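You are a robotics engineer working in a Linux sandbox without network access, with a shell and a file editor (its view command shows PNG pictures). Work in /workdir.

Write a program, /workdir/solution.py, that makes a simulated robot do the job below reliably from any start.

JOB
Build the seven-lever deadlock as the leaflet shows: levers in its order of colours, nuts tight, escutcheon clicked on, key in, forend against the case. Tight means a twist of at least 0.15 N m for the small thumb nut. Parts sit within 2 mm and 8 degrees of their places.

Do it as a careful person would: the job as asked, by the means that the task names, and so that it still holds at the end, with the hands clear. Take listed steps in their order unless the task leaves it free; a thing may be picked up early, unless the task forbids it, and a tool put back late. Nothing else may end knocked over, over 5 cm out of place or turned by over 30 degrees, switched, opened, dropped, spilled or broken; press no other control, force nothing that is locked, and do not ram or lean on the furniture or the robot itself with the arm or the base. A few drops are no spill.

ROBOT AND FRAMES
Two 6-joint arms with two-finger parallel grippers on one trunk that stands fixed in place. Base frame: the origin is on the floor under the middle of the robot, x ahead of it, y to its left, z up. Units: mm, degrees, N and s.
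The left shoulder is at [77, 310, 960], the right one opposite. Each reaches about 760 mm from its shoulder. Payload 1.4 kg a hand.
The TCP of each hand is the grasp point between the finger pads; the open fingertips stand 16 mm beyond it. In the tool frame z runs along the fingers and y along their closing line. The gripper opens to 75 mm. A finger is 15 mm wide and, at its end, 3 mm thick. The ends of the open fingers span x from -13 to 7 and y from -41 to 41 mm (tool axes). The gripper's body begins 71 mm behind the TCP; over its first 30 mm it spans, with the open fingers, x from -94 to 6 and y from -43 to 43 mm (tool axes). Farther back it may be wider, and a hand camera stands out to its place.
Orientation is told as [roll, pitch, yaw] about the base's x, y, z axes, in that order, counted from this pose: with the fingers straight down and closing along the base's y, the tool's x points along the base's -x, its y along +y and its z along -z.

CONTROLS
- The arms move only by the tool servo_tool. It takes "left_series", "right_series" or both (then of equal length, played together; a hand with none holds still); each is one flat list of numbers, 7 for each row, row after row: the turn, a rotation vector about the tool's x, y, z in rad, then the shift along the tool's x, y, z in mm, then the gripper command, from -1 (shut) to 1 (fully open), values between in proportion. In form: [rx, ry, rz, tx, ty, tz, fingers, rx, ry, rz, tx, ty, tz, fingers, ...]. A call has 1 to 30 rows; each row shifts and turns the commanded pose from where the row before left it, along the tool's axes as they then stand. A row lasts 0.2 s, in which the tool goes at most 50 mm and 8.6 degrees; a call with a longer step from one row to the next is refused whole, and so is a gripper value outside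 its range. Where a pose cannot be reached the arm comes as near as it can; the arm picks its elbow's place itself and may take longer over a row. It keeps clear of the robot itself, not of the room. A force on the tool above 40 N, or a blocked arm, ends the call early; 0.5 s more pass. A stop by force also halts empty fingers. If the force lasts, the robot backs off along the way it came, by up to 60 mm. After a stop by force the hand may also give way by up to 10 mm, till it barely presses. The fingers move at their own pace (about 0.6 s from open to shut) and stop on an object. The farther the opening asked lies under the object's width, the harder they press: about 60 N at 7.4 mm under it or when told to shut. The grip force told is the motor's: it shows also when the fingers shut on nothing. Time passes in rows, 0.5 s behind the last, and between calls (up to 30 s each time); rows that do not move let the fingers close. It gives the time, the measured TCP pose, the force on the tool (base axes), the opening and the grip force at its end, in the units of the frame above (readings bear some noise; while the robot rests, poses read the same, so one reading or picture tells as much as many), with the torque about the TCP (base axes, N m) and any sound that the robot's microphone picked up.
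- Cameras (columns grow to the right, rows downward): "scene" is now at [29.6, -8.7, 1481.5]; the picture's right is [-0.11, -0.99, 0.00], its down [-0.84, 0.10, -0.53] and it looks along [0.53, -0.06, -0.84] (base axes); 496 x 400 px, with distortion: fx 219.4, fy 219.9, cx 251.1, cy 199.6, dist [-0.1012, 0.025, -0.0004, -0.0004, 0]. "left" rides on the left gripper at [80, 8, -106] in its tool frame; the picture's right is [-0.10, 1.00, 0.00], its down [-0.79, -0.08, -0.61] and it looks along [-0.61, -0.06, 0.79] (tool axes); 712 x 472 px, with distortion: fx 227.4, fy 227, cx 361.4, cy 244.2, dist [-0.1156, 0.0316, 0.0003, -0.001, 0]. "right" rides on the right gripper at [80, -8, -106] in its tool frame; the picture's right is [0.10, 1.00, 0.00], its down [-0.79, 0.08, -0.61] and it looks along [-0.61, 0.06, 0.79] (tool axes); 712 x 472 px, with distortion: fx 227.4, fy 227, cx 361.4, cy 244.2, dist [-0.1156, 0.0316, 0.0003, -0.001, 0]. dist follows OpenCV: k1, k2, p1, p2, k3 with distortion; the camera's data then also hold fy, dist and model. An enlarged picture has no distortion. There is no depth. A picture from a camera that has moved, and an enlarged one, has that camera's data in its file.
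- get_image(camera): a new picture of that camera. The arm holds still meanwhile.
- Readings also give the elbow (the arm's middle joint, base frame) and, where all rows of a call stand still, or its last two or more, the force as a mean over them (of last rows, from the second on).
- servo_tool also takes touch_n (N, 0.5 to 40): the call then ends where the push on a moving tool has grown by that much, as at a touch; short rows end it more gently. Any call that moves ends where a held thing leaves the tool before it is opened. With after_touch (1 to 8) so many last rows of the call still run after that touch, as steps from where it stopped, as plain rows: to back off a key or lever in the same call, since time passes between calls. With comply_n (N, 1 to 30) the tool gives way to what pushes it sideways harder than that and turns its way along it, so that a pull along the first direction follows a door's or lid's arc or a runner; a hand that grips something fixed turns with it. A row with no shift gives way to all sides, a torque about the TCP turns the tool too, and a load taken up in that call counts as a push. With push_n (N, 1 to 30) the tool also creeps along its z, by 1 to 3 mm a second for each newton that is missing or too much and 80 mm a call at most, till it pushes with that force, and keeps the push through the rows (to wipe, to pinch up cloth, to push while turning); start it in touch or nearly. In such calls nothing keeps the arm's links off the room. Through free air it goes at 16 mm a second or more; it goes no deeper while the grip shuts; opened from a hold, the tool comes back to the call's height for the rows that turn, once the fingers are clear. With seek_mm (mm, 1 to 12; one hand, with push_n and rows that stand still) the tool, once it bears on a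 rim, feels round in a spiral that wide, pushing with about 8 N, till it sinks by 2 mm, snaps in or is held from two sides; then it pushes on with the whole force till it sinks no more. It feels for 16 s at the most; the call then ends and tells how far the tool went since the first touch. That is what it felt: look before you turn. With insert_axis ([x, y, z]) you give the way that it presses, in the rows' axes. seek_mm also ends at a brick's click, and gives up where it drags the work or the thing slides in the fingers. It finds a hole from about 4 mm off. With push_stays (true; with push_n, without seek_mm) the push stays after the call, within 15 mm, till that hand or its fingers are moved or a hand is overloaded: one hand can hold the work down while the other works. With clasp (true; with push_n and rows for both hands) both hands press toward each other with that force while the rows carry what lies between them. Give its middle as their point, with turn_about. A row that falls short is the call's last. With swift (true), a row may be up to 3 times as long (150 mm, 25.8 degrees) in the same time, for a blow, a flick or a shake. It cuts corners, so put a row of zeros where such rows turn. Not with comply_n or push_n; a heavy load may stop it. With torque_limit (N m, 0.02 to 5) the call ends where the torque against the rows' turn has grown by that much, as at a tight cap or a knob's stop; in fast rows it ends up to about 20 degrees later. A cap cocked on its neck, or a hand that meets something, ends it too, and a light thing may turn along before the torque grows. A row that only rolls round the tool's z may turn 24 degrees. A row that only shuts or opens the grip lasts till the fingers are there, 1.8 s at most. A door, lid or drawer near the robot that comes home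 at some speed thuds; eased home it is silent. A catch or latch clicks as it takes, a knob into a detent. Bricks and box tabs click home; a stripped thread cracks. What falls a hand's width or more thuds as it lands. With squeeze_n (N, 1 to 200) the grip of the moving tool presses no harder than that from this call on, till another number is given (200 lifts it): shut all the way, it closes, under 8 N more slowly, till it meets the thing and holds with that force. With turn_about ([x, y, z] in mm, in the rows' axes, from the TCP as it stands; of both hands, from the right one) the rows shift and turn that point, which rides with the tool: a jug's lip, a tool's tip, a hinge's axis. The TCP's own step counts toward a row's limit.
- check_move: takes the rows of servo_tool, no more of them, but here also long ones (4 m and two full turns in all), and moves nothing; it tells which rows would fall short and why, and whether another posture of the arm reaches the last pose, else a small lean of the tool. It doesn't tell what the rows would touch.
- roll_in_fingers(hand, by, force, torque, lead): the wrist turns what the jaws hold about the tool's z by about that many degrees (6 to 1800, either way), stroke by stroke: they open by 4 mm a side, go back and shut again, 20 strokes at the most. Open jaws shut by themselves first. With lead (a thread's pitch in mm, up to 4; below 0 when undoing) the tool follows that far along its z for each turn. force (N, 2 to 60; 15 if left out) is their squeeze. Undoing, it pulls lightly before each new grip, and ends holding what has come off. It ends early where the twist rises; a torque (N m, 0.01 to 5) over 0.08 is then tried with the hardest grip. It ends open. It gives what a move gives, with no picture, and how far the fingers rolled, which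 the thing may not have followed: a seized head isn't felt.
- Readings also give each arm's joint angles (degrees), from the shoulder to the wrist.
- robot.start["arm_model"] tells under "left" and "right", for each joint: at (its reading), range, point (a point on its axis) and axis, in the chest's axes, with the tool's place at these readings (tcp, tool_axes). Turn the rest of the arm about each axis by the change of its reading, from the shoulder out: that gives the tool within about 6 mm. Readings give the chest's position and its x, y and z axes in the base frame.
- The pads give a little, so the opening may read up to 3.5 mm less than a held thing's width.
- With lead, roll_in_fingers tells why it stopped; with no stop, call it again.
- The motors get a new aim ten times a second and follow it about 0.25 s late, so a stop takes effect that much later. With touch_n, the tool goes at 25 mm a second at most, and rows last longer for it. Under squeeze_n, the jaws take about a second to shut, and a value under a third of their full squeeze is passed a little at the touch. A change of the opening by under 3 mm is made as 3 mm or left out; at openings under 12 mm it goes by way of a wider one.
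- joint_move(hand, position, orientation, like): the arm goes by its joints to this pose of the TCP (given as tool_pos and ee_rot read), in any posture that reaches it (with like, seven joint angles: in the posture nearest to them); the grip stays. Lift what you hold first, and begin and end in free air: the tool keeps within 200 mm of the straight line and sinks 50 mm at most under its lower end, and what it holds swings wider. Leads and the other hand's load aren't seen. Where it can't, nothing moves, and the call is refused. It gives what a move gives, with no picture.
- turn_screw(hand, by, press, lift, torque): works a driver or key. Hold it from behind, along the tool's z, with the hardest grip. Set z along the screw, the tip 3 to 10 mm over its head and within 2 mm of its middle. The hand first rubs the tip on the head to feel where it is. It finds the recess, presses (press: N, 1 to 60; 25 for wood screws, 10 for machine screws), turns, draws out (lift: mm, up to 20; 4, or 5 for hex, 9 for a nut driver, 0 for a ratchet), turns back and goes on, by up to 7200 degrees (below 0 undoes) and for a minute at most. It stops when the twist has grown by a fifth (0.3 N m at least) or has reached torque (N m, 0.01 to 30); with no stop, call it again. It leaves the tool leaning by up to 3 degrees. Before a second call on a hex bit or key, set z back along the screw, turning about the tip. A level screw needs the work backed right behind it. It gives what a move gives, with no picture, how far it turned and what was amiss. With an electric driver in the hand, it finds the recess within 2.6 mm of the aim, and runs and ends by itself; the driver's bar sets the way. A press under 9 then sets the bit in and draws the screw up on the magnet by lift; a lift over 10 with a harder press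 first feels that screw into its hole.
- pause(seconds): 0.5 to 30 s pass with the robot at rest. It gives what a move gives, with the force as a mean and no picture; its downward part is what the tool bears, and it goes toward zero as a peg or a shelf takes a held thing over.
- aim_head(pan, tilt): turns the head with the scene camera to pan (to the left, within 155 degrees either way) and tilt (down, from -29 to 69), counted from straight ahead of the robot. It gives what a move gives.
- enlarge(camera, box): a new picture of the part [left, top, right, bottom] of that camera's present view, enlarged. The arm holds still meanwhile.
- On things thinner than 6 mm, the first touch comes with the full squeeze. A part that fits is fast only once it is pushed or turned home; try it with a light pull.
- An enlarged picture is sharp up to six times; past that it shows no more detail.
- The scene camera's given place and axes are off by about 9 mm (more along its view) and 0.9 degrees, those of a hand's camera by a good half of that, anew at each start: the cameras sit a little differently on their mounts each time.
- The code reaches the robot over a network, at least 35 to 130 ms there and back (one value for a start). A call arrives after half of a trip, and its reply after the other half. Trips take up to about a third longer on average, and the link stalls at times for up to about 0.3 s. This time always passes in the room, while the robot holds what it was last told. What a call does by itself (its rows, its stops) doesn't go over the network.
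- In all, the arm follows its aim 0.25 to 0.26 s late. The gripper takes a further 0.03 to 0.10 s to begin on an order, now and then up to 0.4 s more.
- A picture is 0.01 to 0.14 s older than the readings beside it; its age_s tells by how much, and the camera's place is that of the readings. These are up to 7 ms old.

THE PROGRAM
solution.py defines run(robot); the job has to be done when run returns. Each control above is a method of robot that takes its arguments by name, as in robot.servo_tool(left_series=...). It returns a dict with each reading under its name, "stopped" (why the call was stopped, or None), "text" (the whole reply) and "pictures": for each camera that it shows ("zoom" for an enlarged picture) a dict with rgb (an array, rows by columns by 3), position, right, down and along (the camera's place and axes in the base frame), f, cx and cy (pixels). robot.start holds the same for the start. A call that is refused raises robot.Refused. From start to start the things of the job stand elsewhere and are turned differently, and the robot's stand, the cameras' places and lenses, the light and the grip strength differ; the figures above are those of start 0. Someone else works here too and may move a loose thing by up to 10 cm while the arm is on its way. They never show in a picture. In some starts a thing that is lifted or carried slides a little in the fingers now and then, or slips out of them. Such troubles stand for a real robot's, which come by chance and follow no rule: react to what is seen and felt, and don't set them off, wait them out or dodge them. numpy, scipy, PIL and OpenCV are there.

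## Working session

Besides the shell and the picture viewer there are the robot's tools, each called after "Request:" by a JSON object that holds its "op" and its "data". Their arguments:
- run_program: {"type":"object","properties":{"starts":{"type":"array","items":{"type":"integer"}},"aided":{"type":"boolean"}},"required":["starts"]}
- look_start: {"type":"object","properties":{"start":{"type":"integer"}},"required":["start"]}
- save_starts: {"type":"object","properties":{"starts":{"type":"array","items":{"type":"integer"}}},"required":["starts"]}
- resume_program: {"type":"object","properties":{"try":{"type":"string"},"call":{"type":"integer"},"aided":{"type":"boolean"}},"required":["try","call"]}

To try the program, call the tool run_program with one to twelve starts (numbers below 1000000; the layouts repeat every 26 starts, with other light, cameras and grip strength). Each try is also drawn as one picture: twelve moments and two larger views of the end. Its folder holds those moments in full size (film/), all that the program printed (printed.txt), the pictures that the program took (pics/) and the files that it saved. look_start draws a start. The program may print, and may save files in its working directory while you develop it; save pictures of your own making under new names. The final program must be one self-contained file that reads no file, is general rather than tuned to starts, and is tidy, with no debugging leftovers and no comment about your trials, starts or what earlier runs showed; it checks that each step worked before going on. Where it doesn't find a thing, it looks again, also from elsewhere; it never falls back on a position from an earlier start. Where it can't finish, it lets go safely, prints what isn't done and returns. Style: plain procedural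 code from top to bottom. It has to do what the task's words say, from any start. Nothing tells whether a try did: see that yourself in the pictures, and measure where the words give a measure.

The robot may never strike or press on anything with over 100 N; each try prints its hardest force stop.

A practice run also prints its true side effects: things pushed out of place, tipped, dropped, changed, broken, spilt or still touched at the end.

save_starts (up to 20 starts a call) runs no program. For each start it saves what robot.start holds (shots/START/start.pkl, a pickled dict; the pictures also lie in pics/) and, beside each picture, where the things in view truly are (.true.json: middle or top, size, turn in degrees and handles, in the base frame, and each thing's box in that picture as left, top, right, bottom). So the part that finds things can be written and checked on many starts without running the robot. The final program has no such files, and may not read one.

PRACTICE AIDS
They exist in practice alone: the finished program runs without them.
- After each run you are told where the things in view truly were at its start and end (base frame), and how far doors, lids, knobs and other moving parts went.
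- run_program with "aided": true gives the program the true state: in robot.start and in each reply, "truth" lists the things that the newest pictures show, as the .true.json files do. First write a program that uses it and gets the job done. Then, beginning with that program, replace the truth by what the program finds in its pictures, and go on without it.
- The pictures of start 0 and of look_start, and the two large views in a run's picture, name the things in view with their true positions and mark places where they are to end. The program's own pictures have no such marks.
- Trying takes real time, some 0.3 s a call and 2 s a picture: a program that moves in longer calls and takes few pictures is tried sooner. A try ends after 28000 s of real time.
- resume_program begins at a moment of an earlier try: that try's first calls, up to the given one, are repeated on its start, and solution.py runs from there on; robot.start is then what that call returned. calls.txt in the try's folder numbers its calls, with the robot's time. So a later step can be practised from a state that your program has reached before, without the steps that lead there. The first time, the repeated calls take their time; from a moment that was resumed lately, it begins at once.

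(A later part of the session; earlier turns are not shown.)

```bash
cd /workdir; ls; ls dev; cat solution.py; cat dev/build.py; wc -l dev/*.py; cat dev/kin.py dev/shape.py
```

```text
dev
mont.py
pics
runs
shots
show_truth.py
solution.py
start0
__pycache__
act.py
build.py
c3.py
case2.pkl
case3.pkl
caseT.pkl
crops.pkl
dbg.py
e1.py
e2.py
f1.py
fing.pkl
fit.py
full.py
grasp.py
harness.py
job.py
k1.py
kin.py
layouts.pkl
look.py
m1.py
m2.py
m3.py
old.py
old_files
p1.py
parts.py
plan.py
rob0.py
s1.py
s2.py
s3.py
s4.py
see.py
shape.py
v.py
vw.py
w2.py
import sys; sys.path.insert(0,'/workdir/dev')
from harness import *
@guard
def run(robot):
    F.begin(robot); F.prepare()
    note(*[f'{t.kind[:3]}{t.score:.2f}' for t in S.things[1:]])
    S.order=F.build_order(); save('prepared')
    for t in S.order[:4]:
        F.install(t); save(t.kind)
import re
head='''"""Builds the seven-lever deadlock as its leaflet shows.

Things are found by fitting their shapes to the edges in the cameras' pictures. The arms' errors are learnt
from pictures of the case, and each part is lined up with its place by the camera of the hand that holds it.
"""
from types import SimpleNamespace

import cv2
import numpy as np
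from scipy.optimize import least_squares, linear_sum_assignment
from scipy.spatial.transform import Rotation
'''
import os
out=head
for m in ('kin','shape','parts','see','act','plan','look','grasp','fit','job'):
    if os.path.exists(f'/workdir/dev/{m}.py'):
        s=open(f'/workdir/dev/{m}.py').read(); out+='\n\n'+s[s.index('# ------'):].rstrip()+'\n'
open('/workdir/dev/full.py','w').write(out); print(out.count('\n'),'lines')
   150 dev/act.py
    19 dev/build.py
    35 dev/c3.py
    55 dev/dbg.py
    67 dev/e1.py
    20 dev/e2.py
    27 dev/f1.py
   112 dev/fit.py
  1400 dev/full.py
   153 dev/grasp.py
    64 dev/harness.py
    46 dev/job.py
    29 dev/k1.py
   126 dev/kin.py
   310 dev/look.py
    37 dev/m1.py
    38 dev/m2.py
    10 dev/m3.py
     7 dev/old.py
    20 dev/p1.py
   121 dev/parts.py
    89 dev/plan.py
    60 dev/rob0.py
    13 dev/s1.py
    16 dev/s2.py
    18 dev/s3.py
    20 dev/s4.py
   195 dev/see.py
    96 dev/shape.py
     6 dev/v.py
    29 dev/vw.py
    29 dev/w2.py
  3417 total
import cv2
import numpy as np
from scipy.spatial.transform import Rotation

# ---------------------------------------------------------------- poses
FINGERS_DOWN = np.diag([-1.0, 1.0, -1.0])


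def pose(p=(0, 0, 0), R=None):
    T = np.eye(4)
    T[:3, 3] = p
    if R is not None:
        T[:3, :3] = R
    return T


def rot(v):
    """Rotation matrix of a rotation vector in degrees."""
    return cv2.Rodrigues(np.radians(np.array(v, float)))[0]


def rotvec(R):
    return np.degrees(Rotation.from_matrix(R).as_rotvec())


def flat(x=0.0, y=0.0, z=0.0, yaw=0.0):
    return pose((x, y, z), rot((0, 0, yaw)))


def inv(T):
    return pose(-T[:3, :3].T @ T[:3, 3], T[:3, :3].T)


def apply(T, pts):
    return np.asarray(pts, float) @ T[:3, :3].T + T[:3, 3]


def yaw_of(T):
    return np.degrees(np.arctan2(T[1, 0], T[0, 0]))


def tilt_of(T):
    return np.degrees(np.arccos(np.clip(T[2, 2], -1, 1)))


def wrap(a):
    return (a + 180.0) % 360.0 - 180.0


def gap(A, B):
    """Distance in mm and angle in degrees between two poses."""
    return np.linalg.norm(A[:3, 3] - B[:3, 3]), np.linalg.norm(rotvec(A[:3, :3].T @ B[:3, :3]))


def blend(A, B, s):
    return pose(A[:3, 3] + s * (B[:3, 3] - A[:3, 3]), A[:3, :3] @ rot(s * rotvec(A[:3, :3].T @ B[:3, :3])))


def shifted(T, d):
    return pose(T[:3, 3] + np.asarray(d, float), T[:3, :3])


# ---------------------------------------------------------------- arm kinematics
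SIGN = {"left": 1.0, "right": -1.0}
Q_LOW = np.array([-148.0, -88, 22, -88, 2, -118])
Q_HIGH = np.array([173.0, 118, 175, 88, 178, 118])
SHOULDER_Z = 960.0
UPPER, FORE, FORE_BEND = 264.0, np.hypot(60, 245), np.degrees(np.arctan2(60, 245))
WRIST, HAND_Z, HAND_X = 74.0, 166.3, 44.0


def links(side, q):
    """Elbow, wrist joint, wrist centre and tool pose for the six joint angles."""
    s = SIGN[side]
    R = rot((0, 0, -s * q[0]))
    p = np.array([60.0, 300 * s, SHOULDER_Z]) + R @ (20, 0, 0)
    elbow = p + R @ rot((0, q[1], 0)) @ (0, 0, UPPER)
    joint = elbow + R @ rot((0, q[1] + q[2], 0)) @ (-60, 0, 245)
    R = R @ rot((0, q[1] + q[2] + q[3], 0))
    centre = joint + R @ (0, 0, WRIST)
    R = R @ rot((-s * q[4], 0, 0)) @ rot((0, q[5], 0)) @ rot((90 * s, 0, 0))
    return elbow, joint, centre, pose(centre + R @ (HAND_X, 0, HAND_Z), R)


def forward(side, q):
    return links(side, q)[3]


def inverse(side, T):
    """Joint angles (elbow up) for a tool pose, and the least room left to a joint's end in degrees."""
    s = SIGN[side]
    R = T[:3, :3]
    w = T[:3, 3] - R @ (HAND_X, 0, HAND_Z) - (60.0, 300 * s, SHOULDER_Z)
    a = np.arctan2(w[1], w[0])
    c, n = np.cos(a), np.sin(a)
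    L = np.array([[c, n, 0], [-n, c, 0], [0, 0, 1]]) @ R
    pitch = np.arctan2(L[0, 2], L[2, 2]) % (2 * np.pi)
    r = np.hypot(w[0], w[1]) - 20 - WRIST * np.sin(pitch)
    h = w[2] - WRIST * np.cos(pitch)
    k = (r * r + h * h - UPPER ** 2 - FORE ** 2) / (2 * UPPER * FORE)
    bend = np.arccos(np.clip(k, -1, 1))
    q1 = np.arctan2(r, h) - np.arctan2(FORE * np.sin(bend), UPPER + FORE * np.cos(bend))
    c, n = np.cos(pitch), np.sin(pitch)
    M = np.array([[c, 0, -n], [0, 1, 0], [n, 0, c]]) @ L
    q4 = np.arctan2(M[2, 2], -s * M[1, 2])
    q5 = np.arctan2(s * M[0, 1], M[0, 0])
    q = np.degrees([-s * a, q1, bend, pitch - q1 - bend, q4, q5]) + (0, 0, FORE_BEND, -FORE_BEND, 0, 0)
    room = min((q - Q_LOW).min(), (Q_HIGH - q).min(), np.degrees(bend) - 12 if k < 1 else -12 - 100 * (k - 1))
    return q, room


def read_pose(reply, side):
    R = Rotation.from_euler("xyz", reply[side + "_ee_rot"], degrees=True).as_matrix()
    return pose(reply[side + "_tool_pos"], R @ FINGERS_DOWN)


def tool_pose(p, yaw=0.0, lean=0.0):
    """Fingers down, turned by yaw about the vertical, then leaned about their closing line."""
    return pose(p, rot((0, 0, yaw)) @ FINGERS_DOWN @ rot((0, lean, 0)))


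def jacobian(side, q):
    """Shift (mm) and turn (rad) of the tool, in base axes, for each radian of each joint."""
    T = forward(side, q)
    steps = [forward(side, q + 0.01 * e) for e in np.eye(6)]
    return np.array([np.r_[S[:3, 3] - T[:3, 3], np.radians(rotvec(S[:3, :3] @ T[:3, :3].T))] for S in steps]).T / np.radians(0.01)
import numpy as np
from kin import *

# ---------------------------------------------------------------- solid shapes
# A shape is a dict: "quads" (its faces, for hiding), "ends" (its edges), "sides" (the two face normals at each edge).


def circle(x, y, d, n=24, turn=0.0):
    a = np.radians(turn) + np.arange(n) * 2 * np.pi / n
    return np.stack([x + d / 2 * np.cos(a), y + d / 2 * np.sin(a)], 1)


def rect(x0, x1, y0, y1, r=0.0):
    if not r:
        return np.array([(x0, y0), (x1, y0), (x1, y1), (x0, y1)], float)
    mids = ((x0 + r, y0 + r), (x1 - r, y0 + r), (x1 - r, y1 - r), (x0 + r, y1 - r))
    return np.concatenate([circle(x, y, 2 * r, 16, 180 + 90 * k)[:5] for k, (x, y) in enumerate(mids)])


def keyhole(y, d, width, end):
    """Outline of a keyhole: round at y, its slot reaching down to end."""
    a = np.arcsin(width / d)
    t = np.linspace(a, 2 * np.pi - a, 19) - np.pi / 2
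    return np.vstack([np.stack([d / 2 * np.cos(t), y + d / 2 * np.sin(t)], 1), [(-width / 2, end), (width / 2, end)]])


def cap(rings, z, up):
    """Cuts a flat face with holes into trapezoids."""
    a = np.concatenate(rings).astype(float)
    b = np.concatenate([np.roll(r, -1, 0) for r in rings])
    xs = np.unique(np.round(a[:, 0], 3))
    quads = []
    for x0, x1 in zip(xs[:-1], xs[1:]):
        k = (a[:, 0] > (x0 + x1) / 2) != (b[:, 0] > (x0 + x1) / 2)
        y = a[k, 1:] + (np.array([x0, x1]) - a[k, :1]) * (b[k, 1:] - a[k, 1:]) / (b[k, :1] - a[k, :1])
        y = y[np.argsort(y.sum(1))]
        for lo, hi in zip(y[0::2], y[1::2]):
            quads.append([(x0, lo[0], z), (x1, lo[1], z), (x1, hi[1] + 1e-4, z), (x0, hi[0] + 1e-4, z)][::up])
    return np.array(quads).reshape(-1, 4, 3)


def loft(levels, holes=(), foot=True):
    """A solid through the (height, outline) levels, with straight holes; foot: whether its lowest rim shows as an edge."""
    quads, ends, sides = [], [], []
    (z0, lowest), (z1, highest) = levels[0], levels[-1]
    for k, rings in enumerate([levels] + [[(z0, h), (z1, h)] for h in holes]):
        p = np.asarray(rings[0][1], float)
        way = 1 if (np.sum(p[:, 0] * np.roll(p[:, 1], -1) - p[:, 1] * np.roll(p[:, 0], -1)) > 0) == (k == 0) else -1
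        rings = [np.c_[np.asarray(r, float)[::way], np.full(len(r), z)] for z, r in rings]
        below = np.tile((0.0, 0.0, -1.0), (len(p), 1))
        for i, a in enumerate(rings):
            n = np.tile((0.0, 0.0, 1.0), (len(p), 1))
            if i + 1 < len(rings):
                b = rings[i + 1]
                n = np.cross(np.roll(b, -1, 0) - a, b - np.roll(a, -1, 0))
                n /= np.linalg.norm(n, axis=1, keepdims=True)
                quads.append(np.stack([a, np.roll(a, -1, 0), np.roll(b, -1, 0), b], 1))
                ends.append(np.stack([a, b], 1))
                sides.append(np.stack([n, np.roll(n, 1, 0)], 1))
            if i or foot:
                ends.append(np.stack([a, np.roll(a, -1, 0)], 1))
                sides.append(np.stack([n, below], 1))
            below = n
    quads += [cap([lowest, *holes], z0, -1), cap([highest, *holes], z1, 1)]
    return {"quads": np.concatenate(quads), "ends": np.concatenate(ends), "sides": np.concatenate(sides)}


def solid(outline, z0, z1, holes=(), foot=True):
    return loft([(z0, outline), (z1, outline)], holes, foot)


def block(x0, x1, y0, y1, z0, z1, foot=True):
    return solid(rect(x0, x1, y0, y1), z0, z1, foot=foot)


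def pin(x, y, d, z0, z1, tip, taper):
    return loft([(z0, circle(x, y, d)), (z1 - taper, circle(x, y, d)), (z1, circle(x, y, tip))])


def cushion(x0, x1, y0, y1, z0, z1, r):
    """A block with rounded edges."""
    steps = ((z0, 0), (z1 - r, 0), (z1 - 0.5 * r, 0.134 * r), (z1 - 0.134 * r, 0.5 * r), (z1, 0.95 * r))
    return loft([(z, rect(x0 + e, x1 - e, y0 + e, y1 - e, r - e)) for z, e in steps])


def join(*shapes):
    return {k: np.concatenate([s[k] for s in shapes]) for k in ("quads", "ends", "sides")}


def placed(shape, T):
    return {"quads": apply(T, shape["quads"]), "ends": apply(T, shape["ends"]), "sides": shape["sides"] @ T[:3, :3].T}


def plain(shape):
    """The shape as something that only hides what is behind it."""
    return {"quads": shape["quads"], "ends": shape["ends"][:0], "sides": shape["sides"][:0]}
```

```bash
cd /workdir/dev; cat parts.py see.py
```

```text
from shape import *

# ---------------------------------------------------------------- the kit
# Each part's frame lies under its middle, with the axes that it has in the lock.
# The lock's frame lies on the table under the case: x runs toward the bolt, y toward the levers.
TABLE = 740.0
FLOOR, RIM, LEVER, TAIL, COVER = 25.5, 48.97, 2.9, 2.1, 3.95
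PIVOT, POCKET, STUDS = (-32.0, 10.0), (-4.0, -15.0), ((-39.0, -17.0), (36.0, -16.0))
PIVOT_TOP, STUD_TOP = 52.45, 64.1
SHEET = rect(-210, 210, 0, 297)
PANEL_X, PANEL_Y, PANEL_W, PANEL_H = -200.7, 8.6, 66.9, 86.0
BELLIES = ((1.2, 6.5), (2.1, 7.5), (2.9, 9.0), (3.6, 10.3), (4.3, 11.0))


def upright(shape):
    """Stands a shape that was drawn lying down on edge: its x, y and z become y, z and x."""
    return placed(shape, pose(R=[[0, 0, 1], [1, 0, 0], [0, 1, 0]]))


def case_shape():
    x, y = POCKET
    wall = [(-50, -29), (-47.24, -29), (-47.24, 26.24), (47.24, 26.24), (47.24, 23.57), (50, 23.57), (50, 29), (-50, 29)]
    return join(cushion(-65.9, 43.4, -51.27, 51.27, 0, 8.6, 2.15),
                *[solid(circle(-56.24, side * 41.12, 12, 6, -7.5), 8, 12.36) for side in (-1, 1)],
                block(-41.87, 31.84, -38.6, -29.35, 8, 29.9), block(-41.87, 31.84, 29.35, 38.6, 8, 29.9),
                block(-46, 37.5, -28.1, 28.1, 8, 22.8), block(-50, 50, -29, 29, 22.8, FLOOR),
                solid(wall, FLOOR, 48.6), block(-47.24, 47.24, -29, -26.24, FLOOR, 34.48), block(47.24, 50, -29, -3.46, FLOOR, 48.6),
                solid(rect(x - 9.6, x + 9.6, y - 10.3, y + 10.3), FLOOR, 27.9, [rect(x - 8.84, x + 8.84, y - 9.51, y + 9.51)]),
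                pin(*PIVOT, 6, FLOOR, PIVOT_TOP, 4.16, 1.92), upright(pin(-17, 36.4, 4.5, 50, 61, 2.4, 2)),
                *[solid(circle(*stud, 9.07), FLOOR, RIM) for stud in STUDS], *[pin(*stud, 5, RIM, STUD_TOP, 3, 1.2) for stud in STUDS])


def lever_shape(cut):
    depth, half = BELLIES[cut]
    belly = [(5 + half * t, -12 + depth * (1 - t * t)) for t in np.linspace(-1, 1, 7)]
    edge = [(-31, 5.8), (-31, -5.8), (-25, -9), (-14, -12), *belly, (30, -12), (31, -10.5), (31, 9), (27, 12), (-14, 12), (-25, 9)]
    low, high = 0.95 * (cut - 2) - 2, 0.95 * (cut - 2) + 2
    gate = [(3.8, -4), (9.6, -4), (9.6, low), (14, low), (14, -4), (19.8, -4), (19.8, 4), (14, 4), (14, high), (9.6, high), (9.6, 4), (3.8, 4)]
    return solid(edge, 0, LEVER, [circle(-23, 0, 6.5), gate])


def slide_shape():
    tail = [(-53.5, -10), (-22.6, -10), (-22.6, -5.9), (-12.5, -5.9), (-12.5, -10), (22.6, -10), (22.6, 10), (-53.5, 10)]
    stump = [(z, rect(-5.6 - r, -5.6 + r, -r, r)) for z, r in ((TAIL, 2.45), (20.6, 2.45), (22.4, 1.4))]
    return join(solid(tail, 0, TAIL, [rect(-49, -35.5, -3.5, 3.5)]), loft(stump), block(22.6, 53.5, -12.8, 12.8, 0, 12.7))


def cover_shape():
    x, y = POCKET
    holes = [circle(*PIVOT, 6.6), rect(x - 7.35, x + 7.35, y - 9.8, y + 9.8), *[circle(*stud, 5.8) for stud in STUDS]]
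    return solid(rect(-50, 50, -29, 29, 2), 0, COVER, holes)


def key_shape():
    bow = circle(0, 0, 2, 32) * (12.8, 11) + (0, 59)
    return join(solid(circle(0, 0, 5.5), 0, 48), block(-1.2, 1.2, -9.5, -2.5, 1, 20), solid(circle(0, 0, 7.9), 38, 39.5),
                upright(solid(bow, -1.85, 1.85, [circle(0, 62.6, 7.6)])))


def forend_shape():
    holes = [rect(-3.5, 23.5, 6, 21.5), circle(-17, 17, 6.2), circle(-37, 17, 4.8), circle(37, 17, 4.8)]
    return upright(solid(rect(-44, 44, 0, 34, 3), -2, 2, holes))


def leaflet_shape():
    """The leaflet's sheet, in its own plane, with the lines between its panels."""
    xs, ys = PANEL_X + PANEL_W * np.arange(7), PANEL_Y + PANEL_H * np.arange(4)
    lines = [[(xs[0], y), (xs[-1], y)] for y in ys] + [[(x, ys[int(k in (3, 5))]), (x, ys[-1])] for k, x in enumerate(xs)]
    lines += list(zip(SHEET, np.roll(SHEET, -1, 0)))
    strips = [np.c_[rect(-210, 210, y, y + 9), np.full(4, -0.5)] for y in range(0, 297, 9)]
    return {"quads": np.array(strips), "ends": np.pad(np.array(lines), ((0, 0), (0, 0), (0, 1))),
            "sides": np.tile([(0, 0, 1.0), (0, 0, -1.0)], (len(lines), 1, 1))}


def finger_shape():
    levels = ((-48, -66, 6.5, 1.5, 23), (-32, -46, 6.5, 1.0, 16.2), (-10.6, -27.8, 6.5, 0.2, 7.2), (7, -12.9, 6.5, 0, 3.85),
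              (15.16, -5.6, 6.16, 0, 2.5), (16, -3.05, 5, 0.64, 2.3))
    return loft([(z, rect(back, front, inner, outer)) for z, back, front, inner, outer in levels], foot=False)


def fingers(opening):
    """Both fingers in the tool's frame."""
    one = placed(SHAPES["finger"], flat(y=opening / 2))
    other = placed(one, np.diag([1.0, -1, 1, 1]))
    return {**join(one, {**other, "quads": other["quads"][:, ::-1]}), "crease": -2}


SHAPES = {
    "case": case_shape(),
    "leaflet": leaflet_shape(),
    "guide": solid(rect(-8, 8, -9, 9, 2), 0, 22, [keyhole(3.5, 6.5, 3.3, -7)]),
    "slide": slide_shape(),
    "lever": lever_shape(2),
    "cover": cover_shape(),
    "nut": join(loft([(2.75, circle(0, 0, 20.3, 48)), (11, circle(0, 0, 19.95, 48))], [circle(0, 0, 5.4)]), solid(circle(0, 0, 12), 0, 2.75)),
    "escutcheon": join(solid(rect(-10.8, 10.8, -13.3, 13.3, 6.7), 4, 12, [keyhole(3.4, 6.55, 3.3, -7.2)]), block(-7, 7, -9, 9, 0, 4)),
    "key": key_shape(),
    "forend": forend_shape(),
    "finger": finger_shape(),
}
# What some of the parts rest on at first, in the part's frame, and how high it holds them.
STANDS = {
    "lever": (18.0, plain(join(block(-29, 29, -31, 31, -18, -8), block(-20, -14, -31, 31, -8, 0), block(14, 20, -31, 31, -8, 0)))),
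    "cover": (18.0, join(block(-35, 35, -27, 27, -18, -8), block(-35, 35, -17.2, -11.8, -8, 0), block(-35, 35, 11.8, 17.2, -8, 0))),
    "key": (6.0, block(-30, 30, -31.5, 24.5, -6, 21.7)),
    "forend": (6.0, block(-22, 22, -52, 52, -6, 7.8)),
}
# Flat outlines by which each kind is searched for on the whole top.
MARKS = {
    "case": SHAPES["case"],
    "guide": solid(rect(-8, 8, -9, 9, 2), 21.5, 22, [keyhole(3.5, 6.5, 3.3, -7)]),
    "slide": solid(rect(-53.5, 22.6, -10, 10), 1.5, TAIL, [rect(-49, -35.5, -3.5, 3.5)]),
    "lever": SHAPES["lever"],
    "cover": solid(rect(-50, 50, -29, 29, 2), 3, COVER),
    "nut": solid(circle(0, 0, 20), 10.5, 11, [circle(0, 0, 5.4)]),
    "escutcheon": solid(rect(-10.8, 10.8, -13.3, 13.3, 6.7), 11.5, 12, [keyhole(3.4, 6.55, 3.3, -7.2)]),
    "key": block(-30, 30, -31.5, 24.5, 21.2, 21.7),
    "forend": block(-22, 22, -52, 52, 7.3, 7.8),
}
# The plate that carries the arms, and the head's mast.
ROBOT = plain(join(block(-100, 168, -410, 410, 880, 893), block(-100, 70, -50, 50, 893, 1300)))
import cv2
import numpy as np
from kin import *
from shape import *

# ---------------------------------------------------------------- fitting shapes to pictures
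# A view is an enlarged picture with its pinhole data, its edge gradients and the camera's pose as read.


def gradients(tone, sigma):
    """The colour gradients' products xx, xy and yy, in units of the picture's noise."""
    g = cv2.GaussianBlur(tone, (0, 0), sigma)
    gx, gy = (cv2.Sobel(g, cv2.CV_32F, i, 1 - i, ksize=3, scale=sigma / 8) for i in (1, 0))
    tensor = np.stack([np.einsum("ijk,ijk->ij", a, b) for a, b in ((gx, gx), (gx, gy), (gy, gy))], 2)
    noise = np.sqrt(np.median(tensor[::3, ::3, 0] + tensor[::3, ::3, 2]))
    return tensor / np.float32(0.008 + 2 * noise) ** 2


def camera_pose(pic):
    u, _, vt = np.linalg.svd(np.stack([pic["right"], pic["down"], pic["along"]], 1))
    return pose(pic["position"], u @ vt)


def make_view(pic):
    tone = np.log(pic["rgb"].astype(np.float32) + 25.0)
    return {"rgb": pic["rgb"], "tone": tone, "fine": gradients(tone, 1.0), "coarse": gradients(tone, 1.8),
            "f": pic["f"], "c": np.array([pic["cx"], pic["cy"]]), "size": np.array(tone.shape[1::-1]), "pose": camera_pose(pic)}


def pixels(view, P):
    return P[..., :2] / np.maximum(P[..., 2:], 1e-3) * view["f"] + view["c"]


def hidden(P, quads, slack=0.3):
    """Which of the points (camera frame) lie behind one of the faces."""
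    n = np.cross(quads[:, 2] - quads[:, 0], quads[:, 3] - quads[:, 1])
    d = np.einsum("ij,ij->i", n, quads[:, 0])
    uv = quads[..., :2] / np.maximum(quads[..., 2:], 1e-3)
    at = P[:, :2] / P[:, 2:]
    keep = (d < 0) & (uv.max(1) > at.min(0)).all(1) & (uv.min(1) < at.max(0)).all(1)
    quads, n, d = quads[keep], n[keep], d[keep]
    walls = np.cross(quads, np.roll(quads, -1, 1))
    near = P * (1 - slack / np.linalg.norm(P, axis=1, keepdims=True))
    i, j = np.nonzero((P @ walls[:, 0].T <= 0) & (P @ walls[:, 2].T <= 0))
    hit = (np.einsum("ikj,ij->ik", walls[j][:, 1::2], P[i]) <= 0).all(1) & (np.einsum("ij,ij->i", near[i], n[j]) < d[j])
    out = np.zeros(len(P), bool)
    out[i[hit]] = True
    return out


def outline(view, shape, T, screens=None, step=4.0, margin=3.0):
    """Points along the shape's edges that show in the view: edge numbers and fractions along them."""
    ends, sides = apply(T, shape["ends"]), shape["sides"] @ T[:3, :3].T
    ray = ends.mean(1)
    facing = -np.einsum("ijk,ik->ij", sides, ray / np.linalg.norm(ray, axis=1, keepdims=True))
    sharp = np.einsum("ij,ij->i", sides[:, 0], sides[:, 1]) < shape.get("crease", 0.8)
    shown = (facing.max(1) > 0) & (sharp | (facing.min(1) <= 0)) & (ends[..., 2].min(1) > 15)
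    length = np.linalg.norm(np.diff(pixels(view, ends), axis=1)[:, 0], axis=1) * shown
    total = np.cumsum(length)
    at = np.arange(step / 2, total[-1], step)
    edge = np.searchsorted(total, at)
    part = 1 - (total[edge] - at) / length[edge]
    P = ends[edge, 0] + part[:, None] * (ends[edge, 1] - ends[edge, 0])
    uv = pixels(view, P)
    keep = ((uv > margin) & (uv < view["size"] - 1 - margin)).all(1)
    edge, part, P = edge[keep], part[keep], P[keep]
    if len(P):
        quads = apply(T, shape["quads"])
        keep = ~hidden(P, quads if screens is None else np.concatenate([quads, screens]))
        edge, part = edge[keep], part[keep]
    return edge, part


def edge_points(shape, edge, part):
    a, b = shape["ends"][edge, 0], shape["ends"][edge, 1]
    return a + part[:, None] * (b - a), (b - a) / np.linalg.norm(b - a, axis=1, keepdims=True)


def project_edges(view, T, X, along):
    """Camera points, pixels and picture normals of edge points."""
    P = apply(T, X)
    uv = pixels(view, P)
    t = pixels(view, P + 0.05 * along @ T[:3, :3].T) - uv
    t /= np.maximum(np.linalg.norm(t, axis=1, keepdims=True), 1e-9)
    return P, uv, np.stack([-t[:, 1], t[:, 0]], 1)


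def across(tensor, nx, ny):
    """Strength of the picture's edges that run square to the normal."""
    return np.sqrt(np.maximum((tensor[..., 0] - tensor[..., 2]) * (nx * nx - ny * ny) + 4 * tensor[..., 1] * nx * ny, 0))


def nearest_edges(view, uv, n, reach):
    """For each point, the offset along its normal to the likeliest edge, and that edge's weight."""
    s = np.arange(-np.ceil(2.5 * reach) - 1, np.ceil(2.5 * reach) + 1.5)
    at = (uv[:, None] + s[None, :, None] * n[:, None]).astype(np.float32)
    e = across(cv2.remap(view["coarse" if reach > 3 else "fine"], at[..., 0], at[..., 1], cv2.INTER_LINEAR), n[:, :1], n[:, 1:])
    left, mid, right = e[:, :-2], e[:, 1:-1], e[:, 2:]
    off = s[1:-1] + np.clip(0.5 * (left - right) / np.minimum(left - 2 * mid + right, -1e-6), -0.5, 0.5)
    weight = mid ** 2 / (mid ** 2 + 2.0) * ((mid > left) & (mid >= right) & (mid > 0.5)) * np.exp(-0.5 * (off / reach) ** 2)
    best = weight.argmax(1)[:, None]
    return np.take_along_axis(off, best, 1)[:, 0], np.take_along_axis(weight, best, 1)[:, 0]


def edge_jacobian(view, T, P, n, centre):
    """Change of each point's offset with a turn (degrees, about centre) and a shift of the shape, in its own axes."""
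    g = np.c_[n, -np.einsum("ij,ij->i", n, P[:, :2] / P[:, 2:])] * view["f"] / P[:, 2:] @ T[:3, :3]
    return np.c_[np.radians(np.cross(apply(inv(T), P) - centre, g)), g]


def refine(view, shape, T, prior, spread, screens=None, reaches=(6, 4, 2.5, 1.5, 1.0)):
    """Moves the shape's pose T (camera frame) onto the picture's edges.

    spread: how far it may be from prior, as turns about and shifts along the shape's axes.
    Gives the pose and the share of its outline that was found.
    """
    centre = (shape["ends"].min((0, 1)) + shape["ends"].max((0, 1))) / 2
    stiff = 1 / np.asarray(spread, float) ** 2
    score = 0.0
    for k, reach in enumerate(reaches):
        if k % 2 == 0:
            X, along = edge_points(shape, *outline(view, shape, T, screens))
        if len(X) < 20:
            return T, 0.0
        for _ in range(3):
            P, uv, n = project_edges(view, T, X, along)
            off, w = nearest_edges(view, uv, n, reach)
            J = edge_jacobian(view, T, P, n, centre)
            score = w.mean()
            w = w / (12 * reach ** 2)
            D = inv(T) @ prior
            pull = np.r_[rotvec(D[:3, :3]), apply(D, centre) - centre]
            d = np.linalg.solve(J.T @ (J * w[:, None]) + np.diag(stiff), J.T @ (w * off) + stiff * pull)
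            R = rot(d[:3])
            T = T @ pose(centre - R @ centre + d[3:], R)
    return T, score


def plane_edges(view, F, half, cell):
    """For 12 directions, how well an edge shows at each cell of the picture laid onto the xy plane of F."""
    K = np.array([[view["f"], 0, view["c"][0]], [0, view["f"], view["c"][1]], [0, 0, 1]])
    H = K @ F[:3, [0, 1, 3]] @ np.array([[cell / 2, 0, -half[0] * cell], [0, cell / 2, -half[1] * cell], [0, 0, 1]])
    size, flags = (4 * int(half[0]) + 2, 4 * int(half[1]) + 2), cv2.WARP_INVERSE_MAP | cv2.INTER_LINEAR
    tensor = gradients(cv2.warpPerspective(view["tone"], H, size, flags=flags, borderMode=cv2.BORDER_REFLECT), 1.0)
    tensor *= cv2.warpPerspective(np.ones(view["tone"].shape[:2], np.float32), H, size, flags=flags)[..., None]
    maps = []
    for a in np.arange(12) * np.pi / 12:
        e = across(tensor, np.float32(np.cos(a)), np.float32(np.sin(a))) ** 2
        e = cv2.dilate(e / (e + 3), np.ones((3, 3), np.uint8))[::2, ::2]
        maps.append(e - 0.6 * cv2.blur(e, (9, 9)))
    return maps


def scan(view, shape, guess, radius, turn, screens=None, count=3):
    """The likeliest poses of a shape that is slid in its xy plane by up to radius and turned in it by up to turn."""
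    X, _ = edge_points(shape, *outline(view, shape, guess, screens, margin=-1e4))
    if len(X) < 12:
        return []
    F = guess @ flat(z=np.median(X[:, 2]))
    eye = inv(F)[:3, 3]
    cell = 2.8 * F[2, 3] / view["f"]
    step = np.degrees(2.5 * cell / np.linalg.norm(X[:, :2], axis=1).max())
    n = int(np.ceil(turn / step - 0.5))
    yaws = np.arange(-n, n + 1) * turn / (n + 0.5)
    patterns = []
    for yaw in yaws:
        T = guess @ flat(yaw=yaw)
        X, along = edge_points(shape, *outline(view, shape, T, screens, step=6.0, margin=-1e4))
        a, b = (apply(inv(F) @ T, p) - eye for p in (X, X + 0.05 * along))
        a, b = (eye[:2] - p[:, :2] * eye[2] / p[:, 2:] for p in (a, b))
        way = np.round(np.arctan2(b[:, 0] - a[:, 0], a[:, 1] - b[:, 1]) / np.pi * 12).astype(int) % 12
        patterns.append(np.c_[way, np.clip(np.round(a / cell), -400, 400).astype(int)])
    r = np.ceil(np.ones(2) * radius / cell).astype(int)
    pad = np.abs(np.concatenate(patterns)[:, 1:]).max(0)
    maps = plane_edges(view, F, r + pad, cell)
    found = []
    for yaw, pattern in zip(yaws, patterns):
        total = np.zeros(2 * r[::-1] + 1, np.float32)
        for k, u, v in pattern + (0, *pad):
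            total += maps[k][v:v + 2 * r[1] + 1, u:u + 2 * r[0] + 1]
        for _ in range(count):
            _, top, _, (u, v) = cv2.minMaxLoc(total)
            found.append((top / max(len(pattern), 1), u, v, yaw))
            total[max(v - 3, 0):v + 4, max(u - 3, 0):u + 4] = -1e9
    best = []
    for _, u, v, yaw in sorted(found, reverse=True):
        if len(best) < count and all(max(abs(u - a), abs(v - b)) > 3 or abs(wrap(yaw - c)) > 2.5 * step for a, b, c in best):
            best.append((u, v, yaw))
    return [guess @ flat((u - r[0]) * cell, (v - r[1]) * cell, 0, yaw) for u, v, yaw in best]


def search(view, shape, guess, radius, turn, spread, screens=None, count=3):
    """The best fit of the shape near the guess, and its score."""
    fits = [refine(view, shape, T, T, spread, screens) for T in scan(view, shape, guess, radius, turn, screens, count)]
    return max(fits, key=lambda fit: fit[1], default=(guess, 0.0))
```

```bash
cd /workdir/dev; cat act.py plan.py
```

```text
from types import SimpleNamespace
from parts import *
from see import *

# ---------------------------------------------------------------- working the robot
STIFFNESS = np.array([80.0, 80, 80, 10, 10, 10])    # N m for each radian that a joint is off its aim
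FRICTION = np.array([0.2, 0.45, 0.5, 0.3, 0.27, 0.35])    # degrees by which a joint trails its aim
S = SimpleNamespace()    # all that is known: the last readings, the arms, the things


class Stuck(Exception):
    """The job cannot go on."""


def command(control, **args):
    reply = getattr(S.robot, control)(**args)
    S.now.update(reply)
    return reply


def read_joints(side):
    return inverse(side, read_pose(S.now, side))[0]


def joints(side):
    """The arm's true joint angles."""
    return read_joints(side) + S.arms[side].offset


def hand(side):
    return forward(side, joints(side))


def camera(side):
    return hand(side) @ S.arms[side].mount


def anchor(side):
    """Sets the arm's aim afresh, near where it is."""
    arm = S.arms[side]
    arm.aim = read_joints(side) + arm.bias
    T = forward(side, arm.aim)
    turn = Rotation.from_matrix(T[:3, :3] @ FINGERS_DOWN).as_euler("xyz", degrees=True)
    try:
        command("joint_move", hand=side, position=T[:3, 3].tolist(), orientation=turn.tolist(), like=S.now[side + "_joint angles"])
    except S.robot.Refused:
        arm.aim = read_joints(side)


def send(side, aims, **options):
    """Plays joint aims as rows; False where the arm was stopped or fell short."""
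    arm = S.arms[side]
    rows, q, C = [], arm.aim, forward(side, arm.aim)
    for aim in np.clip(aims, Q_LOW, Q_HIGH):
        mm, degrees = gap(C, forward(side, aim))
        n = int(max(mm / 40, degrees / 7.5)) + 1
        for k in range(n):
            T = forward(side, q + (aim - q) * (k + 1) / n)
            D, C = inv(C) @ T, T
            rows.append([*np.radians(rotvec(D[:3, :3])), *D[:3, 3], arm.opening / 37.5 - 1])
        q = aim
    for k in range(0, len(rows), 30):
        reply = command("servo_tool", **{side + "_series": np.ravel(rows[k:k + 30]).tolist()}, **options)
        if reply["stopped"] or "out of reach" in reply["text"]:
            arm.aim, arm.lost = read_joints(side), True
            return False
    arm.aim = q
    return True


def glide(side, goals, free=True, extra=0.0):
    """Leads the arm through true joint angles, aiming ahead of them by the joints' friction and sag, and by extra."""
    arm = S.arms[side]
    q, aims = joints(side), []
    for goal, more in zip(goals, np.broadcast_to(extra, (len(goals), 6))):
        arm.way = np.clip(arm.way + (goal - q) / 0.04, -1, 1)
        aims.append(goal - arm.offset + arm.bias + arm.way * FRICTION + more)
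        q = goal
    done = send(side, aims)
    if done and free:
        arm.bias = np.clip(arm.bias + 0.6 * (q - joints(side)), -3, 3)
    return done


def eased(n):
    return 0.5 - 0.5 * np.cos(np.pi * np.arange(1, n + 1) / n)


def line(side, A, B, pace):
    """Joint angles along a straight way, about pace mm a row."""
    mm, degrees = gap(A, B)
    return [inverse(side, blend(A, B, s))[0] for s in eased(int(max(mm / pace, degrees / 4)) + 2)]


def move(side, T, pace=8.0, within=None, free=True):
    """Moves the hand straight to T, and corrects till it is within so many mm."""
    for _ in range(5):
        if not glide(side, line(side, hand(side), T, pace), free):
            return False
        if within is None or gap(hand(side), T)[0] < within:
            break
    return True


def set_jaws(side, opening, squeeze=200.0):
    arm = S.arms[side]
    arm.opening = float(np.clip(opening, 0, 75))
    send(side, [arm.aim], squeeze_n=squeeze)
    return S.now[side + "_opening"]


def load_angles(side, force, point=None):
    """How far the joints' aims must lie beyond them for the hand to press with that force (N) at that point."""
    T = hand(side)
    moment = np.zeros(3) if point is None else np.cross(point - T[:3, 3], force)
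    return np.degrees(jacobian(side, joints(side)).T @ np.r_[force, moment] / 1000 / STIFFNESS)


def lens_pixels(name, P):
    """Where points (camera frame) lie in a camera's plain picture."""
    lens = S.lenses[name]
    xy = np.clip(P[:, :2] / np.maximum(P[:, 2:], 10), -2, 2)
    r2 = (xy ** 2).sum(1, keepdims=True)
    return xy * (1 + lens["dist"][0] * r2 + lens["dist"][1] * r2 ** 2) * lens["f"] + (lens["cx"], lens["cy"])


def enlarge(name, low, high):
    """An enlarged picture that holds the pixels from low to high."""
    size = S.lenses[name]["size"]
    half = size * np.clip(((high - low) / size).max(), 1 / 6, 1) / 2
    mid = np.clip((low + high) / 2, half, size - half)
    return command("enlarge", camera=name, box=[int(v) for v in (*(mid - half), *(mid + half))])["pictures"]["zoom"]


def eye(name):
    """The true pose of a camera."""
    return S.head if name == "scene" else camera(name)


def look(name, points):
    """An enlarged view round the points (base frame)."""
    uv = lens_pixels(name, apply(inv(eye(name)), points))
    uv = np.clip(uv, 0, S.lenses[name]["size"])
    return {**make_view(enlarge(name, uv.min(0), uv.max(0))), "pose": eye(name), "name": name}


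def corners(shape, T, margin=0.0):
    points = np.concatenate([shape["quads"].reshape(-1, 3), shape["ends"].reshape(-1, 3)])
    low, high = points.min(0) - margin, points.max(0) + margin
    return apply(T, [np.where([k & 1, k & 2, k & 4], high, low) for k in range(8)])
from act import *

# ---------------------------------------------------------------- room for the hands
CELL = 0.5
MAP_LOW, MAP_SIZE = np.array([0.0, -750.0]), np.array([2000, 3000])
PARK = {"left": tool_pose((250, 470, 980)), "right": tool_pose((250, -470, 980))}


def surface(quads, step):
    """Points spread over faces."""
    points = []
    for a, b, c, d in quads:
        n, m = (int(max(np.linalg.norm(p), np.linalg.norm(q)) / step) + 2 for p, q in ((b - a, c - d), (d - a, c - b)))
        u, v = (g.reshape(-1, 1) for g in np.meshgrid(np.linspace(0, 1, n), np.linspace(0, 1, m)))
        points.append((a + u * (b - a)) * (1 - v) + (d + u * (c - d)) * v)
    return np.unique(np.concatenate(points).round(1), axis=0)


FINGER_POINTS = surface(SHAPES["finger"]["quads"], 2.0)
BODY_POINTS = surface(join(block(-94, 6, -43, 43, -101, -71), block(-94, 6, -50, 50, -250, -101), block(6, 105, -32, 32, -140, -88))["quads"], 12.0)


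def of_kind(*kinds):
    return [thing for thing in S.things if thing.kind in kinds]


def looks(thing):
    """The thing with its stand as a camera sees it: the cover hides nothing."""
    shape = {**thing.shape, "quads": thing.shape["quads"][:0]} if thing.kind == "cover" else thing.shape
    return shape if thing.stand is None else join(shape, thing.stand)


def height_maps(without=None):
    """The heights of all that stands on the top, in tenths of a mm: as they are, and widened by 2.5 and 10 mm."""
    shapes = [ROBOT, *S.stands, *[placed(t.stand, t.pose) for t in S.things if t.stand is not None]]
    shapes += [placed(t.shape, t.pose) for t in S.things if t is not without and t is not S.held]
    quads = np.concatenate([shape["quads"] for shape in shapes])
    quads = quads[np.cross(quads[:, 2] - quads[:, 0], quads[:, 3] - quads[:, 1])[:, 2] > 1e-3]
    top = np.zeros(MAP_SIZE[::-1], np.uint16)
    for quad in quads[np.argsort(quads[..., 2].max(1))]:
        cv2.fillConvexPoly(top, np.int32((quad[:, :2] - MAP_LOW) / CELL * 8), max(10 * (quad[:, 2].max() - TABLE), 0), shift=3)
    return {"tight": top, "near": cv2.dilate(top, np.ones((11, 11), np.uint8)), "wide": cv2.dilate(top, np.ones((41, 41), np.uint8))}


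def headroom(top, points):
    """How far the points could be lowered before one of them meets something."""
    i = np.clip(np.round((points[:, :2] - MAP_LOW) / CELL).astype(int), 0, MAP_SIZE - 1)
    return (points[:, 2] - TABLE - top[i[:, 1], i[:, 0]] / 10).min()


def hand_room(maps, T, opening, margin):
    """How far the hand could be lowered from T before it meets something."""
    finger = FINGER_POINTS + (0, opening / 2, 0)
    both = apply(T, np.concatenate([finger, finger * (1, -1, 1)]))
    return min(headroom(maps[margin], both), headroom(maps["wide"], apply(T, BODY_POINTS)) - 5)


def travel(side, T, margin=12.0):
    """Takes the hand, and what it holds, to T by the lowest way that clears everything; the other arm makes room first."""
    arm = S.arms[side]
    if S.working not in (side, None):
        park()
    S.working, arm.offset = side, arm.usual
    maps, opening = height_maps(), max(arm.opening, S.now[side + "_opening"])
    load = np.zeros((1, 3)) if S.held is None else apply(S.in_hand, surface(S.held.shape["quads"], 8.0))
    for _ in range(3):
        if arm.lost:
            arm.lost = False
            glide(side, line(side, hand(side), shifted(hand(side), (0, 0, 15)), 8))
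            anchor(side)
        start = hand(side)
        for height in TABLE + np.arange(20, 320, 15):
            A, B = (shifted(P, (0, 0, max(height - P[2, 3], 0))) for P in (start, T))
            a, b = (np.clip(inverse(side, P)[0], Q_LOW + 4, Q_HIGH - 4) for P in (A, B))
            mm, degrees = gap(A, B)
            way = [a + s * (b - a) for s in eased(int(max(mm / 24, degrees / 4.5, abs(b - a).max() / 5)) + 2)]
            poses = [forward(side, a + s * (b - a)) for s in np.linspace(0, 1, 2 * len(way))]
            if all(min(hand_room(maps, P, opening, "wide"), headroom(maps["wide"], apply(P, load))) > margin for P in poses):
                break
        up, down = (line(side, P, Q, 14) if gap(P, Q)[0] > 1 else [] for P, Q in ((start, poses[0]), (poses[-1], T)))
        if glide(side, up + way + down):
            return
    raise Stuck(f"the {side} arm is stopped on its way")


def park():
    if S.working:
        travel(S.working, PARK[S.working], 25)
    S.working = None
```

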